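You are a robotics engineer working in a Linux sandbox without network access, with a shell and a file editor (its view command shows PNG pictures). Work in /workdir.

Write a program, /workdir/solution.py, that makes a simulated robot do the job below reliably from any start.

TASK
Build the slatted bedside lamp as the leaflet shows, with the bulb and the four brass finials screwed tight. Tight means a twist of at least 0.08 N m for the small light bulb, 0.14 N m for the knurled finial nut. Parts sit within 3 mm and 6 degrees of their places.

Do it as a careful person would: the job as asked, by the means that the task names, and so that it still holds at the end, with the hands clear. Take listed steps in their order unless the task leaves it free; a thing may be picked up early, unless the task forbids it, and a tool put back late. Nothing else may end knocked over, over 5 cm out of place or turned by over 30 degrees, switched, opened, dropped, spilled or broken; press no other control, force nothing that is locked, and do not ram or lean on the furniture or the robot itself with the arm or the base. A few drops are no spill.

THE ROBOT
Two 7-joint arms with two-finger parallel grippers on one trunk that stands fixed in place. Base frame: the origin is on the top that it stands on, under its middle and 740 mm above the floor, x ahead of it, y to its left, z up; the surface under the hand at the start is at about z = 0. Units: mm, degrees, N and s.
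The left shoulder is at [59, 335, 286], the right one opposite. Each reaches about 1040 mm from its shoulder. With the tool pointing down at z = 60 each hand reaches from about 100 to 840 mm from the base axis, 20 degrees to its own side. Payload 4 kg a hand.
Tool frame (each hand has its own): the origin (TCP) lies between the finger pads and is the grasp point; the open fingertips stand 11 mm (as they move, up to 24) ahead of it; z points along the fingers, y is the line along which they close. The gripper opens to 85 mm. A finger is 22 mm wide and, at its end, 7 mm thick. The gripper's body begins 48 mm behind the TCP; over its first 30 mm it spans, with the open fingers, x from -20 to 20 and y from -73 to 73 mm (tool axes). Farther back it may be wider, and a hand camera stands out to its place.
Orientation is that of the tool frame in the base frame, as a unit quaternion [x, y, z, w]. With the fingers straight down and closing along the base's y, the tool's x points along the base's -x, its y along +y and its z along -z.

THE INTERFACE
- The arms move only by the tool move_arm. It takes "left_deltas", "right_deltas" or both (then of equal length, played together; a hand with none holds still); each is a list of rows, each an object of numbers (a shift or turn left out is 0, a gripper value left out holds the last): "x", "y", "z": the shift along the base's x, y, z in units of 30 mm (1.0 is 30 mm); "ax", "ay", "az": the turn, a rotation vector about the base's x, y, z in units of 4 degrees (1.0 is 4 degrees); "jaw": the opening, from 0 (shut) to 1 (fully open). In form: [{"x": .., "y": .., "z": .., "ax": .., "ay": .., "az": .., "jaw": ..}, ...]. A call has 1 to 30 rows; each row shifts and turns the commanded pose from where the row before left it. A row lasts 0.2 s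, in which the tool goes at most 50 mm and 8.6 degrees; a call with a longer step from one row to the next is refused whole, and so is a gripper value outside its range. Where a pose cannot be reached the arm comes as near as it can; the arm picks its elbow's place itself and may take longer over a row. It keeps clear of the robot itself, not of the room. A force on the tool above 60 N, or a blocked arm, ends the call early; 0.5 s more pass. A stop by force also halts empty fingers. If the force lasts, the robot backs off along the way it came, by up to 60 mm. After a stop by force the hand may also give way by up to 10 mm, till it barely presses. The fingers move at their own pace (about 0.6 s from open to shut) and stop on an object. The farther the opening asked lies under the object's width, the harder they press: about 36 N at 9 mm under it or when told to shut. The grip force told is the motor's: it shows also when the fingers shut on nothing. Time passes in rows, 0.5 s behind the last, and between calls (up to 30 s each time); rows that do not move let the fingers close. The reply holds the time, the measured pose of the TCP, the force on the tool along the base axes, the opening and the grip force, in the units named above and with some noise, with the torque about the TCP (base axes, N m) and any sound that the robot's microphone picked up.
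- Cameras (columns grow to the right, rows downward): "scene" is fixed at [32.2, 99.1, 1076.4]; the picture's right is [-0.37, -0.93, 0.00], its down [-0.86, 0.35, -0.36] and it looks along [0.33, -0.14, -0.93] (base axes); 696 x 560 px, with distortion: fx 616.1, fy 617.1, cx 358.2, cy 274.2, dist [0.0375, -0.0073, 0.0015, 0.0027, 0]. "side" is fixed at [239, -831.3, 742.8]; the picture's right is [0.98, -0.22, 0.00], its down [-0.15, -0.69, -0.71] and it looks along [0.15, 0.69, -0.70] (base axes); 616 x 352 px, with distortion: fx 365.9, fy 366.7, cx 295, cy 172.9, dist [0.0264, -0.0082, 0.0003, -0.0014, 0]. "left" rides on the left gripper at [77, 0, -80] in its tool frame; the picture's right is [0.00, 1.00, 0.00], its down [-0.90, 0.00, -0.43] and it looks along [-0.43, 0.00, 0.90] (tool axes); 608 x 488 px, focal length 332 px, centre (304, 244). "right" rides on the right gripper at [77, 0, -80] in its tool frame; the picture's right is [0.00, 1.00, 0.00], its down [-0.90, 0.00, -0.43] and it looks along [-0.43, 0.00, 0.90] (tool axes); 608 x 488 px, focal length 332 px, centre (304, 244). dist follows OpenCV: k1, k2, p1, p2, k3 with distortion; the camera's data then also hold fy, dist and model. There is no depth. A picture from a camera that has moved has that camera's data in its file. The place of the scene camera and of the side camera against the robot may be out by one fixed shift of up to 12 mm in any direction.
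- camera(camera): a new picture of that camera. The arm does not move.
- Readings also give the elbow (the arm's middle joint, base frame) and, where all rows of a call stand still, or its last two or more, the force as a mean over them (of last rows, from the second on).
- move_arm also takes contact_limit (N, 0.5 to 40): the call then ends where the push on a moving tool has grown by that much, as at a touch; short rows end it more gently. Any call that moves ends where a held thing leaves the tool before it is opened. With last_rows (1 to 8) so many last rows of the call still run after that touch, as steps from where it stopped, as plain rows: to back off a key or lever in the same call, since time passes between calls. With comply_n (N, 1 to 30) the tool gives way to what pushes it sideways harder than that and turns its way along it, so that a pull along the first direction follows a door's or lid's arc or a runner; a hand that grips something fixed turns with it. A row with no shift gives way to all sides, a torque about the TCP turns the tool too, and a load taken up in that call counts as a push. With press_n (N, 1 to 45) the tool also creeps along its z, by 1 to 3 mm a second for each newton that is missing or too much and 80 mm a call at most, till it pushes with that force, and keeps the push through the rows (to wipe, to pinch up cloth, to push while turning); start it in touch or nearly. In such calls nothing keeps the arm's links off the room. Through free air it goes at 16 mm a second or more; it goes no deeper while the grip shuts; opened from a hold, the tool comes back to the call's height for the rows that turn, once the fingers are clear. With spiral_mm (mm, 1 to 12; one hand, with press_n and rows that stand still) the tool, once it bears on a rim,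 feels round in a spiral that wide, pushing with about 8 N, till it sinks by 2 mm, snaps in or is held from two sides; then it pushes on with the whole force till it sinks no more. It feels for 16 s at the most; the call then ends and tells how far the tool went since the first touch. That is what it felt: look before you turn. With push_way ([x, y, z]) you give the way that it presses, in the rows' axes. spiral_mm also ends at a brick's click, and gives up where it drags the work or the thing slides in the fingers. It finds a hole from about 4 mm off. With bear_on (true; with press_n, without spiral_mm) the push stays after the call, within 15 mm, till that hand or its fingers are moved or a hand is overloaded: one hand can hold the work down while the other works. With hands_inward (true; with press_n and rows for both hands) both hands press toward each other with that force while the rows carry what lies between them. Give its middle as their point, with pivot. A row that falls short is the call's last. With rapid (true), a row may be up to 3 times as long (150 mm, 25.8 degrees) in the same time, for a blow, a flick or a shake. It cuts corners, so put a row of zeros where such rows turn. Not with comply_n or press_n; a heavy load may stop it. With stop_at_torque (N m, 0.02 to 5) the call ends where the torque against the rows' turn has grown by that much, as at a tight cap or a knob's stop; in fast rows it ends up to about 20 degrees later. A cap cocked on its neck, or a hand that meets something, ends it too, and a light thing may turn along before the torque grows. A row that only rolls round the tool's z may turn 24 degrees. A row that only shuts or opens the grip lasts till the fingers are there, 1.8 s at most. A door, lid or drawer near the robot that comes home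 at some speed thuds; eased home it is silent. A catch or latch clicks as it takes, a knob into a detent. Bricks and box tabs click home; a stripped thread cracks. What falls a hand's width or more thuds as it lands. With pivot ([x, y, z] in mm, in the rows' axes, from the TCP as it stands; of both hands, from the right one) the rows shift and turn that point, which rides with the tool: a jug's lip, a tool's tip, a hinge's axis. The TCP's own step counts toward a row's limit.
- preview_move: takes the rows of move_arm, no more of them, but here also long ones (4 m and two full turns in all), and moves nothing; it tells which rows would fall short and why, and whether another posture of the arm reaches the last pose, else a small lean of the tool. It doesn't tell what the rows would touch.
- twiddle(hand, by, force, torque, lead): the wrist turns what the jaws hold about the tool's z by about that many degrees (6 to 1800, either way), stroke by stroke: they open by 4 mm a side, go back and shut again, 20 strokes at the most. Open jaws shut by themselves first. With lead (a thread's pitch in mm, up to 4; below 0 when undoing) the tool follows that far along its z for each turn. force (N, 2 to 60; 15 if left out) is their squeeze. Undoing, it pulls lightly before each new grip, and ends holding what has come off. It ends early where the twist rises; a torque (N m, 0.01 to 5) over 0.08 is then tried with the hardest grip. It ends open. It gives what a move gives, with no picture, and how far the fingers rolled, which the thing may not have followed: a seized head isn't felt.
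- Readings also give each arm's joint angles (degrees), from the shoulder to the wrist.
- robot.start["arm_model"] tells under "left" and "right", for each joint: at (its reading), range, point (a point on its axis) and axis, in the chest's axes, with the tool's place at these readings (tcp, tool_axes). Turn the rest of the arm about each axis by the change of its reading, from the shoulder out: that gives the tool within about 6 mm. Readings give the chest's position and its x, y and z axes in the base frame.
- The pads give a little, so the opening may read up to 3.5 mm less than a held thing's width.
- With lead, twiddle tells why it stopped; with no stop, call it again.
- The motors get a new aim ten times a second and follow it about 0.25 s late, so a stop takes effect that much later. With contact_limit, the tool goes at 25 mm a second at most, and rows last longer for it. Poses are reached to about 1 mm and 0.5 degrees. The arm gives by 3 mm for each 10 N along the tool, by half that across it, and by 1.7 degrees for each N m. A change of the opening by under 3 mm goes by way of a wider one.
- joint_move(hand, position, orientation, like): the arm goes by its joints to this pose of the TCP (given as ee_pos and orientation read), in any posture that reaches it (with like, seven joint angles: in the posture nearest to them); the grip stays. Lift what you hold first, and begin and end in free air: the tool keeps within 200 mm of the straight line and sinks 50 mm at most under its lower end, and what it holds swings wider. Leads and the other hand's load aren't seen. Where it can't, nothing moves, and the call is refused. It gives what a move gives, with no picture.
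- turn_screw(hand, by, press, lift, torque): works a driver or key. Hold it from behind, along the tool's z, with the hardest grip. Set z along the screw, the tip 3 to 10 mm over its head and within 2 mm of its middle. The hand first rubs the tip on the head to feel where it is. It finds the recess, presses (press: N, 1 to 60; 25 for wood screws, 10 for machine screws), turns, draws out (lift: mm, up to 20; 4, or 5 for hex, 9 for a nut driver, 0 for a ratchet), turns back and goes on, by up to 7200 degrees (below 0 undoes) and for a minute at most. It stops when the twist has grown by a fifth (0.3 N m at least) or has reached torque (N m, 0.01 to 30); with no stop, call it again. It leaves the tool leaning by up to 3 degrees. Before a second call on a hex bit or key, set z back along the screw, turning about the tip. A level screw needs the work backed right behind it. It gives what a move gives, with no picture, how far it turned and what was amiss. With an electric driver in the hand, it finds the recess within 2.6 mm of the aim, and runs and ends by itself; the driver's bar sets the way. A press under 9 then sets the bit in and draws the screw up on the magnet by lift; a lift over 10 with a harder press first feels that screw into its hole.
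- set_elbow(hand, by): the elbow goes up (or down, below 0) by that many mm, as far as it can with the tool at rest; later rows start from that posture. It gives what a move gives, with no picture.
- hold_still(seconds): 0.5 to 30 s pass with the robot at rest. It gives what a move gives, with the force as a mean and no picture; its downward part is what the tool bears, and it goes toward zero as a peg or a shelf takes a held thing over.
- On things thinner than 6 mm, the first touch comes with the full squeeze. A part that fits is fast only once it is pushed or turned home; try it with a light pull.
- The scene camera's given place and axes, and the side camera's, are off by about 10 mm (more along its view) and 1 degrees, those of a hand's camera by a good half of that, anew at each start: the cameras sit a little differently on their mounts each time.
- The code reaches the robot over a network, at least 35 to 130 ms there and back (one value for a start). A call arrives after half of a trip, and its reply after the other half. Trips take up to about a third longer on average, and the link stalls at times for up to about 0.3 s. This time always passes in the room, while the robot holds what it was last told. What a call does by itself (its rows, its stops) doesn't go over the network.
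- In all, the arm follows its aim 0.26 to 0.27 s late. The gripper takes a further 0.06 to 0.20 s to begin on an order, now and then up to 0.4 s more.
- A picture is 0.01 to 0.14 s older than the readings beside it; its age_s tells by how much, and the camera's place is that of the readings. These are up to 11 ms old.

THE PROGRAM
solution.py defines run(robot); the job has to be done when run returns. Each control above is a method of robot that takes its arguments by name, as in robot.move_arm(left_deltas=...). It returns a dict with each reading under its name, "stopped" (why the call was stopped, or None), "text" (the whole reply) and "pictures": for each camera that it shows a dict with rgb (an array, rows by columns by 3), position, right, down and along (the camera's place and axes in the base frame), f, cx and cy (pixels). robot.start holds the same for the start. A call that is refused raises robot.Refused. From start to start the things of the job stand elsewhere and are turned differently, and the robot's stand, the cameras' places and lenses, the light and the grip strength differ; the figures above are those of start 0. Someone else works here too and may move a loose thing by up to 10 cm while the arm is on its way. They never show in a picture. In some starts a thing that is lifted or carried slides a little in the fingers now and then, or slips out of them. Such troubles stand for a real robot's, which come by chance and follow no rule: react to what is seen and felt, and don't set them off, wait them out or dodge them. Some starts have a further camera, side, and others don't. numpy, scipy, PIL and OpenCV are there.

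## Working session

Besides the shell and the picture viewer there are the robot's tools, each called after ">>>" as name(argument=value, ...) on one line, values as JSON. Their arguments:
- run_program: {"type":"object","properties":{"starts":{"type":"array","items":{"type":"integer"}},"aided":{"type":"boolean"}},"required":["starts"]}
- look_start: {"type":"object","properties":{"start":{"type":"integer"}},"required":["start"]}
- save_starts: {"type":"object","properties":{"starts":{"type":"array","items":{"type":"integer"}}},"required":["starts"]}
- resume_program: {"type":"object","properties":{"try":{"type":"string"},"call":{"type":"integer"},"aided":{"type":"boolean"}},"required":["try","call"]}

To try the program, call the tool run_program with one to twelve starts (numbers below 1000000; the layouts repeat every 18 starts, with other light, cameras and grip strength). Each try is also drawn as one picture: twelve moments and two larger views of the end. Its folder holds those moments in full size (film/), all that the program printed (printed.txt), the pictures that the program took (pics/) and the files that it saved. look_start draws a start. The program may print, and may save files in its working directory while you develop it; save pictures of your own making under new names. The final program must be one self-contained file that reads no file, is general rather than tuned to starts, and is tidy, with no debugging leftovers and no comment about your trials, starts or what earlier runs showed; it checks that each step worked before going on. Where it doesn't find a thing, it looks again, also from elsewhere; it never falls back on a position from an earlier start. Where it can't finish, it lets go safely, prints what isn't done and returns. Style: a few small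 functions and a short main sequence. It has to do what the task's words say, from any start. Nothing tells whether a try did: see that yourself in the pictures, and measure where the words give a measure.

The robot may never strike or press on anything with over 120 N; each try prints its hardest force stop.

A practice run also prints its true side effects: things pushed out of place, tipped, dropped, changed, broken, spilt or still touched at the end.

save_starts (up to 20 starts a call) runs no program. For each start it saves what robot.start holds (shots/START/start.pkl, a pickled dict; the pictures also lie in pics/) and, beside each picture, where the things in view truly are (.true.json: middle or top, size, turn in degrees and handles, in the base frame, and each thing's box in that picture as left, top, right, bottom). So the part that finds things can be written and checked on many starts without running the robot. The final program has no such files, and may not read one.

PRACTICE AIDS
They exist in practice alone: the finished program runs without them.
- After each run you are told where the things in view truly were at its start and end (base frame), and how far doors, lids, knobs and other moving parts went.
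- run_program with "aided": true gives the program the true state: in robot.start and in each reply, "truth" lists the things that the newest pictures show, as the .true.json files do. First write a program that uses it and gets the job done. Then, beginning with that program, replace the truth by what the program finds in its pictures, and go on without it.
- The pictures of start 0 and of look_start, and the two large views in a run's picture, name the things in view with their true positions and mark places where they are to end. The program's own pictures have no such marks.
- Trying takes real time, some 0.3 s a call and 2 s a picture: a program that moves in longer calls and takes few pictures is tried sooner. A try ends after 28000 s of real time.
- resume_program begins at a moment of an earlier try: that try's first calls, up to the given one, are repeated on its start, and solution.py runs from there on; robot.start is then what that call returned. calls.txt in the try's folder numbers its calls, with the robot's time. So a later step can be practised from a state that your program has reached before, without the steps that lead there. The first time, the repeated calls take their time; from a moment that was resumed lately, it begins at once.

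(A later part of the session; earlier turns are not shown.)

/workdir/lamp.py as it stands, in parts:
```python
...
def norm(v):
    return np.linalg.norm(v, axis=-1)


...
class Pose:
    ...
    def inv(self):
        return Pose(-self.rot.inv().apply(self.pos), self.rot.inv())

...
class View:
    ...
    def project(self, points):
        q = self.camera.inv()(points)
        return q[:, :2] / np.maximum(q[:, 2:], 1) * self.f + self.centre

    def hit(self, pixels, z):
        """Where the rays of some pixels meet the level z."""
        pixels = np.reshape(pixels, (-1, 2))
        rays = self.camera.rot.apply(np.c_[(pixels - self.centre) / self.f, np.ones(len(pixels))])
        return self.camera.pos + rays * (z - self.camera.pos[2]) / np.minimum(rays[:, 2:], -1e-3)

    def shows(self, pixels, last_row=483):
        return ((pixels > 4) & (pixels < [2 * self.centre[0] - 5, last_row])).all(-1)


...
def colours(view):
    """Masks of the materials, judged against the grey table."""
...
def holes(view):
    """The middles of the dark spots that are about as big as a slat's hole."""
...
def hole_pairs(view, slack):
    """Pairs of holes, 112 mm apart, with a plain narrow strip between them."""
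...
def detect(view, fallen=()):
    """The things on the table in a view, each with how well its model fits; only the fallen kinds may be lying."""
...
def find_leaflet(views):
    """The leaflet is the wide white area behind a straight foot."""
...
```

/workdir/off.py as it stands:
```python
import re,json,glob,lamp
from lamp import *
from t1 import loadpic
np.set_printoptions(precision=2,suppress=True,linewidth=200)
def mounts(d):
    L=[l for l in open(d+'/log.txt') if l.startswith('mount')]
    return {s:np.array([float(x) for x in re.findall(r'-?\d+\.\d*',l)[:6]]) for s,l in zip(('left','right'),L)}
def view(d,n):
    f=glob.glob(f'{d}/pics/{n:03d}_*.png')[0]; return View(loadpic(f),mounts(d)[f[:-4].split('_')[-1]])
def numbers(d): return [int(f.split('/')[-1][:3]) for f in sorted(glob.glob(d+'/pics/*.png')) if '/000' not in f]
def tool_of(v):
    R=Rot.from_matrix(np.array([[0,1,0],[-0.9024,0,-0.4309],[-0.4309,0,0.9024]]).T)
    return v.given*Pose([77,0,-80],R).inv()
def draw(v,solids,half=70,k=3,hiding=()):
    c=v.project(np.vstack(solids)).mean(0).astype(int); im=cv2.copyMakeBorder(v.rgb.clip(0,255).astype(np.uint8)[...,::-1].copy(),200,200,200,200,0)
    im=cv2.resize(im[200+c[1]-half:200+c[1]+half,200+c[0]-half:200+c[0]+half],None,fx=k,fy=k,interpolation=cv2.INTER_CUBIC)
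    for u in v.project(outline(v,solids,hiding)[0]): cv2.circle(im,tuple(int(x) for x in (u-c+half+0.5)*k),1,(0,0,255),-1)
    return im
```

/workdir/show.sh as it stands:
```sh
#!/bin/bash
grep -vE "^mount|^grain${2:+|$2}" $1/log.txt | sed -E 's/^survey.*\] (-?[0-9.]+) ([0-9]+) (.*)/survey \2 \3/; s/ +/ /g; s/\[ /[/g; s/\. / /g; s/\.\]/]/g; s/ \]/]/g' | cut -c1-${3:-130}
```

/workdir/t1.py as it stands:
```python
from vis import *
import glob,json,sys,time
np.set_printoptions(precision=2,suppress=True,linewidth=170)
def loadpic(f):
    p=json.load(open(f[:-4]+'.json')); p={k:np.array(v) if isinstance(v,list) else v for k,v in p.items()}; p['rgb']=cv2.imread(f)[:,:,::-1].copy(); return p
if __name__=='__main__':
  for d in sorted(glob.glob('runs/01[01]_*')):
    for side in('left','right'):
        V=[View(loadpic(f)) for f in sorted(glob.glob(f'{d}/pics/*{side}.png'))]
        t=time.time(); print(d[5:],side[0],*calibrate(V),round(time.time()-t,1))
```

```bash
cd /workdir && for s in 205 209 210 211; do echo == $s; ./show.sh runs/028_start$s "twiddle|twist at|seen| at |lamp|before|check|new |lined" | awk '/^plan/{p=$0; buf=""} {buf=buf"|"$0} /slipped/{print substr(buf,1,330); f=1; next} f&&/^plan/{print "   next:",$0; f=0}' | sed 's/the held thing left the tool; the commanded[^[]*/LEFT /'; done; echo; grep -h "slide" runs/028_start*/log.txt | sed 's/[][]/ /g' | awk '{z=$5; if (z<-1.5||z>1.5||$9<0.6) print}' | tr -s ' ' | head -50
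```

```text
== 205
|plan walnut [54 86] left -178 False 100 [-54 0 31] 15 22.54 @632.8| held 16.0 [-0.24 -0.09] -0.12 0.96|TROUBLE a part slipped out of the fingers @655.3
   next: plan walnut [75 84] left -181 False 95 [-34 0 31] 15 18.43 @735.3
== 209
|plan sleeve [547 -381] right -179 True 9 [0 -0 100] 0 222.27 @240.2| held 57.4 [0.31 0.21] 0.0 0.94| > stopped in row 14 (right hand): LEFT [545.5 -379.3 259.7] 50.5|TROUBLE a part slipped out of the fingers @268.8
   next: plan sleeveL [457 -418] right 69 False 123 [50 0 37] 50 20.06 @346.6
|plan sleeve [539 -420] right -195 True 9 [0 -0 100] 0 261.52 @426.7| held 57.3 [0.52 0.17] 0.0 0.99| > stopped in row 5 (right hand): LEFT [540.7 -417.6 200.6] 50.5|TROUBLE a part slipped out of the fingers @452.9
   next: plan sleeve [540 -416] right -192 True 8 [0 -0 100] 0 257.03 @532.9
|plan maple [305 -196] right -191 True 8 [-0 0 30] 0 22.92 @782.6| held 16.0 [-0.41 0.11] 0.17 0.72| > stopped in row 5 (right hand): LEFT [302.2 -198.4 130.4] 0.1|TROUBLE a part slipped out of the fingers @810.6
   next: plan maple [301 -199] right -190 True 8 [-0 0 30] 0 25.78 @892.0
|plan maple [330 -451] right -135 True 8 [0 -0 30] 0 60.17 @1154.9| held 16.0 [-0.22 0.54] 0.13 0.97| > stopped in row 10 (right hand): LEFT [330.6 -451.5 167.7] 0.0|TROUBLE a part slipped out of the fingers @1183.6
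   next: plan maple [444 -427] right -111 True 10 [-0 0 30] 0 34.86 @1263.6
== 210
|plan maple [203 -400] right -191 False 91 [34 -0 31] 15 120.44 @489.7| held 16.2 [0.18 0.38] -0.1 1.0| aside [330 -450 0] 45.0 66.48| > stopped (right hand): LEFT [282.6 -432.3 274.9] 0.0|TROUBLE a part slipped out of the fingers @514.6
   next: plan maple [573 -288] right -181 True 9 [0 -0 30] 0 60.17 @593.0
|plan nut [414 -153] right -148 True 8 [0 -0 28] 0 26.27 @1360.7| held 21.9 [0.32 0.2] 0.0 0.66| > stopped in row 5 (right hand): LEFT [415.7 -154.3 129.9] 6.7|TROUBLE a part slipped out of the fingers @1380.5
   next: plan nut [457 -202] right -156 True 8 [0 0 28] 0 65.9 @1460.0
|plan nut [422 -61] right -137 True 9 [0 -0 28] 0 36.11 @3452.9| held 21.1 [-0.02 0.12] 0.0 0.47|TROUBLE a part slipped out of the fingers @3477.9
== 211
|plan walnut [515 133] left 71 True 11 [-0 0 30] 0 61.03 @510.1| held 16.0 [0.03 1.24] 0.21 1.0| slide 16.0 [1.52 0 -3.34] [-0 -5.76 -0] 0.59| > stopped in row 2 (left hand): LEFT [305.8 -57.4 230.2] 0.0|TROUBLE a part slipped out of the fingers @547.6
   next: plan walnut [325 235] left -173 True 8 [0 -0 30] 0 36.87 @624.4
|plan maple [330 -451] right -135 True 8 [0 -0 30] 0 184.92 @789.8| held 16.1 [-0.36 0.39] -0.09 1.0| > stopped (right hand): LEFT [385.5 -162.2 281.4] 0.1|TROUBLE a part slipped out of the fingers @823.7
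   next: plan mapleL [384 -257] right -96 True 9 [0 -0 30] 0 28.65 @901.2

 slide 44.3 -0.13 0.7 0.64 0.73 0.13 0. 0.59
 slide 16.0 0.08 -0. -0.4 -0. -0.33 -0. 0.37
 slide 16.1 1.1 0. -2.22 0. -3.53 -0. 0.8
 slide 16.0 0. 0. 0.61 -0. -0.02 0. 0.48
 slide 16.0 0.13 -0. -0.76 -0. -0.55 -0. 0.58
 slide 16.2 1.68 0. 2.85 0. -7. 0. 0.48
 slide 15.7 -1.02 0. 4.26 0. 4.17 -0. 0.3
 slide 16.0 -0.5 0. 3.39 0. 2.12 0. 0.43
 slide 16.1 -0.08 0. 1.27 0. 0.34 -0. 0.55
 slide 15.9 -0.05 0. -8.7 -0. 0.19 0. 0.98
 slide 15.7 0.39 0. -8.27 0. -1.58 0. 0.73
 slide 16.2 -0.25 0. 1.73 -0. 1.03 0. 1.0
 slide 16.0 -0.3 0. 1.79 0. 1.21 0. 0.69
 slide 16.0 -0.68 -0. -0.33 0. 2.8 0. 0.45
 slide 16.0 -1.16 -0. -2.06 0. 3.93 -0. 0.37
 slide 16.0 -1.11 0. -1.92 0. 3.74 -0. 0.37
 slide 16.0 0.55 -0. -7.9 0. -2.21 -0. 0.62
 slide 16.1 0.16 -0. 0.32 0. -0.69 0. 0.58
 slide 21.6 -0. -0. 3.03 0. 0. 0. 0.48
 slide 44.0 0.17 0.73 0.52 0.76 -0.18 0.01 0.57
 slide 16.1 0.42 0. -1.56 -0. -1.73 -0. 0.29
 slide 16.0 -0.61 -0. 2.36 -0. 2.65 -0. 0.28
 slide 16.0 0.15 0. -0.1 0. -0.61 -0. 0.55
 slide 15.7 0.04 0. -0.04 0. -0.16 -0. 0.39
 slide 16.0 -0.16 -0. 1.79 0. 0.66 -0. 0.93
 slide 16.1 -0.31 -0. 2.5 -0. 1.28 0. 0.93
 slide 16.3 -0.51 0. 1.38 0. 2.12 0. 0.23
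 slide 15.9 1.48 0. -1.15 0. -5.55 -0. 0.39
 slide 21.6 0. 0. -0.42 0. 0. 0. 0.55
 slide 44.7 0.8 -1.39 -0.98 -1.43 -0.83 0.01 0.44
 slide 16.4 -0.44 0. 2.48 -0. 1.82 0. 0.97
 slide 15.9 0.3 -0. -1.5 -0. -1.24 -0. 0.26
 slide 21.6 0. 0. 0.32 0. 0. 0. 0.38
 slide 15.8 0.33 0. -2.21 -0. -1.34 -0. 0.98
 slide 16.0 -0.31 0. 1.32 -0. 1.27 -0. 0.41
 slide 16.1 -0.12 0. 1.04 -0. 0.5 0. 0.48
 slide 21.2 0. 0. 2.91 0. 0. 0. 0.43
 slide 21.4 0. 0. -0.38 0. 0. 0. 0.52
 slide 16.0 0.48 0. -2.58 0. -1.94 -0. 0.7
 slide 21.9 0. 0. -1.61 0. 0. 0. 0.66
 slide 21.7 0. -0. 0.28 0. 0. 0. 0.53
 slide 43.3 1.14 2.35 2.33 2.44 -1.19 0.01 0.76
 slide 16.0 -0.33 0. -0.17 0. 1.36 -0. 0.28
 slide 15.9 0.54 0. -1.99 0. -2.14 0. 0.64
 slide 16.2 -0.33 -0. 2.23 0. 1.33 -0. 0.94
 slide 16.1 0.04 0. 0.66 0. -0.17 -0. 0.44
 slide 16.3 -0.82 -0. -0.88 0. 3.09 -0. 0.28
 slide 21.0 0. 0. -2.03 0. 0. 0. 0.8
 slide 21.1 0. 0. -1.58 0. 0. 0. 0.65
 slide 43.1 0.25 2.34 1.64 2.43 -0.26 0.01 0.87
```

View /workdir/runs/028_start211/film.png

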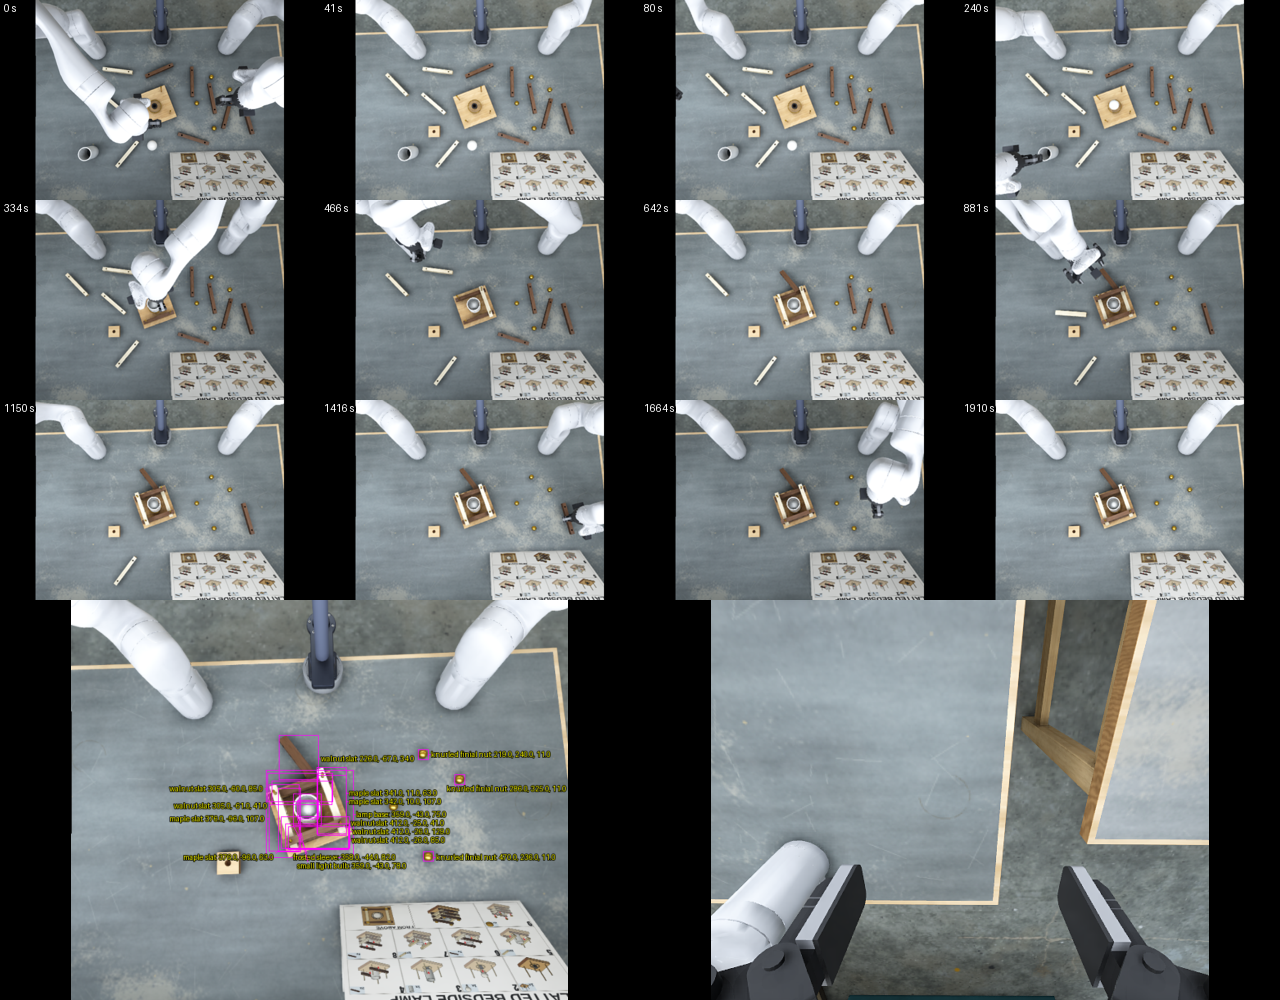

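```bash
cd /workdir && cat > t16.py <<'E'
from off import *
d='runs/028_start202'
ims=[]
for n in numbers(d)[:14]:
    v=view(d,n); p=v.project([[649,-138,50],[650,-234,20]])
    if v.shows(p).any():
        im=v.rgb.clip(0,255).astype(np.uint8)[...,::-1].copy()
        m=colours(v)['white']; im[cv2.morphologyEx(np.uint8(m),cv2.MORPH_GRADIENT,np.ones((2,2)))>0]=(0,0,255)
        ims.append(cv2.resize(im,None,fx=.66,fy=.66,interpolation=cv2.INTER_AREA)); print(n,p.round().tolist())
while len(ims)%3: ims.append(ims[0]*0)
cv2.imwrite('v/a.png',np.vstack([np.hstack(ims[i:i+3]) for i in range(0,min(6,len(ims)),3)]))
E
python t16.py; grep -h -A3 "^plan nut" runs/028_start20[0-8]/log.txt | grep seen | awk '{print $NF}' | sort -n | tr '\n' ' ' | cut -c1-200; echo; grep -h "check" runs/028*/log.txt | sed 's/np.float64//g; s/[][(),]//g' | awk '{m=0;for(i=2;i<=NF;i++)if($i>m)m=$i; print m}' | sort -n | head -20 | tr '\n' ' '; echo; grep -h "before" runs/028*/log.txt | sed 's/np.float64//g; s/[][(),]//g' | awk '{m=0;for(i=2;i<=NF;i++)if($i>m)m=$i; print m}' | sort -rn | head -30 | tr '\n' ' '
```

```text
6 [[11.0, 229.0], [-49.0, 171.0]]
17 [[541.0, 51.0], [596.0, 48.0]]
36 [[395.0, 364.0], [334.0, 385.0]]
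39 [[659.0, 76.0], [577.0, 175.0]]
43 [[600.0, 18.0], [620.0, 102.0]]
46 [[277.0, 93.0], [350.0, 114.0]]
54 [[78.0, 350.0], [66.0, 264.0]]
58 [[-73.0, 123.0], [15.0, 86.0]]
0.52 0.65 0.75 0.78 0.78 0.78 0.78 0.78 0.83 0.85 0.88 0.88 0.9 0.9 0.92 0.92 0.93 0.93 0.95 0.95 0.95 0.95 0.95 0.95 0.95 0.95 0.95 0.97 0.97 0.97 0.97 0.97 0.98 0.98 0.98 0.98 0.98 0.98 0.98 0.98 0.

0.61 0.62 0.64 0.67 0.68 0.68 0.69 0.69 0.69 0.7 0.7 0.71 0.72 0.72 0.73 0.74 0.75 0.75 0.77 0.77 
0.68 0.56 0.56 0.55 0.55 0.55 0.54 0.54 0.54 0.54 0.53 0.53 0.52 0.52 0.52 0.52 0.51 0.51 0.51 0.51 0.5 0.5 0.49 0.49 0.49 0.49 0.48 0.48 0.48 0.47 
```

View /workdir/v/a.png

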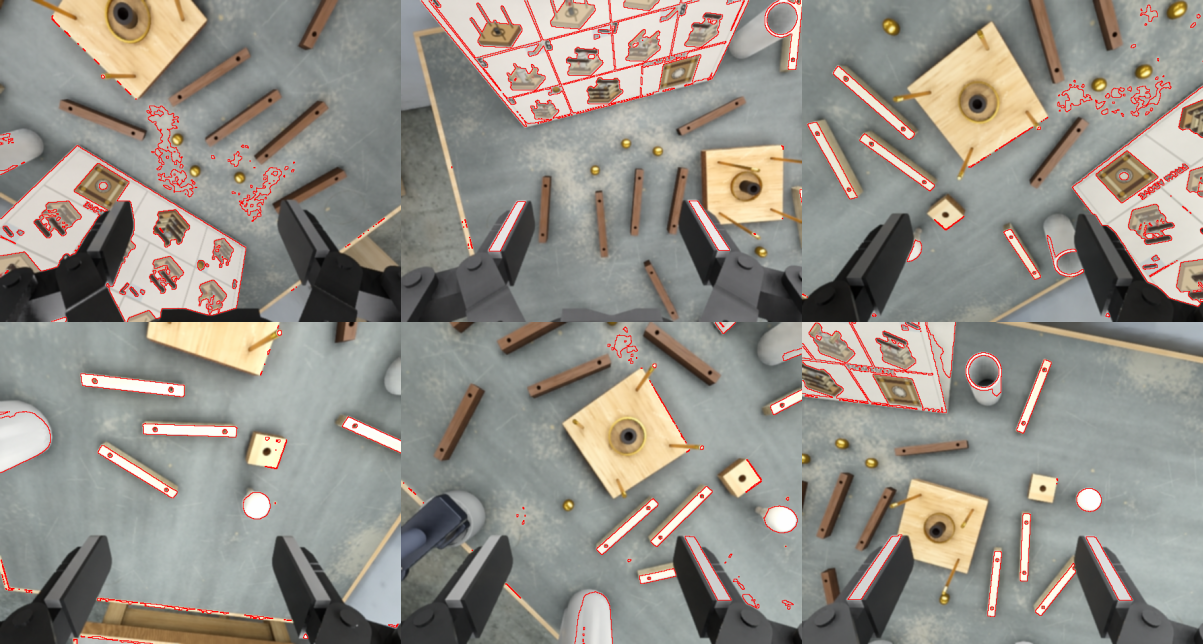

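```bash
cd /workdir && cat > t17.py <<'E'
from off import *
d='runs/028_start202'
V=[view(d,n) for n in numbers(d)[:14]]
L=find_leaflet(V); print(L.pose.pos,L.pose.yaw)
for i,v in enumerate(V):
    print(i,[f"{t.kind[:2]}{t.pose.pos[:2].round()}:{s:.2f} {L.pose.inv()(t.pose.pos)[:2].round()}" for t,s in detect(v) if t.pose.pos[0]>580 and t.kind in('sleeve','maple') and s>0.4])
v=V[10]
print(v.hit(holes(v),21.5)[:,:2].round().tolist()[:40])
for p in hole_pairs(v,8): a,b=v.hit(p,21.5); print((a+b)/2,norm(a-b))
E
python t17.py | cut -c1-400; grep -h ^survey runs/028*/log.txt | awk '{print $0}' | sed -E 's/^survey.*\] (-?[0-9.]+) ([0-9]+) .*/\2/' | tr '\n' ' '
```

```text
[576. 153.   0.] 4.0
0 []
1 []
2 []
3 []
4 []
5 []
6 []
7 ['ma[ 652. -235.]:0.90 [  48. -392.]']
8 []
9 []
10 ['ma[ 652. -235.]:0.95 [  48. -392.]']
11 []
12 ['ma[ 652. -234.]:0.94 [  48. -392.]']
13 []
[[672.0, 145.0], [688.0, 26.0], [659.0, 155.0], [676.0, 37.0], [679.0, 21.0], [667.0, 33.0], [643.0, 131.0], [645.0, 85.0], [643.0, 93.0], [706.0, -245.0], [645.0, 60.0], [608.0, 170.0], [599.0, 161.0], [607.0, 45.0], [597.0, -224.0], [574.0, -218.0], [529.0, -100.0], [496.0, 7.0], [408.0, 128.0], [393.0, 198.0], [471.0, -290.0], [393.0, 33.0], [394.0, -270.0], [299.0, 154.0], [314.0, -24.0], [379
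[ 651.51 -234.56   21.5 ] 112.07430911365728
[512.28 -46.17  21.5 ] 111.94551574393032
[353.51 140.94  21.5 ] 111.79717610509628
[340.26  51.18  21.5 ] 111.92790658309644
[ 338.42 -277.84   21.5 ] 111.9491399114835
[ 245.36 -227.43   21.5 ] 111.73574942808524
[ 262.78 -367.     21.5 ] 112.26667222693192
17 17 7 16 15 18 15 15 18 17 16 17 10 17 6 17 17 17 23 16 13 9 17 12 4 4 4 4 2 2 2 2 2 17 9 8 8 8 7 5 5 5 5 6 
```

```bash
cd /workdir && for s in 200 201 203 204 206 207 208; do echo -n "$s: "; grep -h "slide 1[56]" runs/028_start$s/log.txt | sed 's/[][]/ /g' | awk '{if ($5>1||$5<-1||$7>1.5||$7<-1.5) printf "(z%.1f p%.1f s%.2f) ", $5,$7,$9}'; echo; done; ./show.sh runs/028_start201 "twiddle|twist at|seen| at |lamp|before|check|new " | grep -B42 "does not go" | grep -v "^ lower 130 1[45]" | cut -c1-90 | tail -14
cat > t18.py <<'E'
from off import *
d='runs/028_start201'
ims=[]
for n in numbers(d)[14:]:
    v=view(d,n); t=tool_of(v)
    if abs(t.pos[2]-280)<8 and norm(t.pos[:2]-[281,-147])<40: ims.append((n,cv2.resize(v.rgb.clip(0,255).astype(np.uint8)[:,150:460,::-1].copy(),None,fx=.8,fy=.8,interpolation=cv2.INTER_AREA)))
print([n for n,_ in ims])
cv2.imwrite('v/a.png',np.hstack([im for _,im in ims[8:18:2]]))
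E
python t18.py
```

```text
200: (z-2.2 p-3.5 s0.80) (z2.9 p-7.0 s0.48) 
201: (z4.3 p4.2 s0.30) (z3.4 p2.1 s0.43) (z1.3 p0.3 s0.55) (z1.1 p0.5 s1.00) (z-8.7 p0.2 s0.98) (z-8.3 p-1.6 s0.73) (z1.1 p0.5 s0.90) (z1.7 p1.0 s1.00) (z1.8 p1.2 s0.69) (z-0.3 p2.8 s0.45) (z-2.1 p3.9 s0.37) (z-1.9 p3.7 s0.37) (z-7.9 p-2.2 s0.62) 
203: (z-1.6 p-1.7 s0.29) (z2.4 p2.6 s0.28) (z1.8 p0.7 s0.93) (z2.5 p1.3 s0.93) (z1.4 p2.1 s0.23) (z-1.1 p-5.5 s0.39) 
204: (z-1.1 p-1.1 s0.97) (z-1.1 p-1.2 s0.88) (z-1.5 p-1.6 s0.82) 
206: (z-2.2 p-1.3 s0.98) (z1.3 p1.3 s0.41) (z1.0 p0.5 s0.48) (z-1.2 p-0.8 s0.90) 
207: (z-1.4 p-1.3 s0.71) (z1.5 p0.8 s1.00) (z-2.6 p-1.9 s0.70) (z-1.4 p-1.4 s0.82) 
208: (z-2.0 p-2.1 s0.64) (z-1.1 p-1.0 s0.89) (z2.2 p1.3 s0.94) (z-0.9 p3.1 s0.28) (z-1.5 p-1.6 s0.70) 
 lower 114.0 123.0
 slide 16.0 [-1.11 0 -1.92] [0 3.74 -0] 0.37
 lined [0.4 0.06] [0.01 -0.36 -0.09] 153.3
 lower 130 130.5
 lower 114.0 123.1
 lower 114.0 123.1
 lower 114.0 123.1
 lower 114.0 123.1
 lower 114.0 123.0
 lower 114.0 123.0
 lower 114.0 123.1
 lower 114.0 123.0
 lower 114.0 123.0
TROUBLE the walnut does not go into its place @1040.7
[116, 134, 157, 170, 192, 207, 231, 244, 267, 284, 335, 348, 371, 383, 407, 423, 472, 489, 511, 526, 549, 581, 613, 719, 735, 784, 798, 820, 837, 859, 876, 897, 914, 935, 953]
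```

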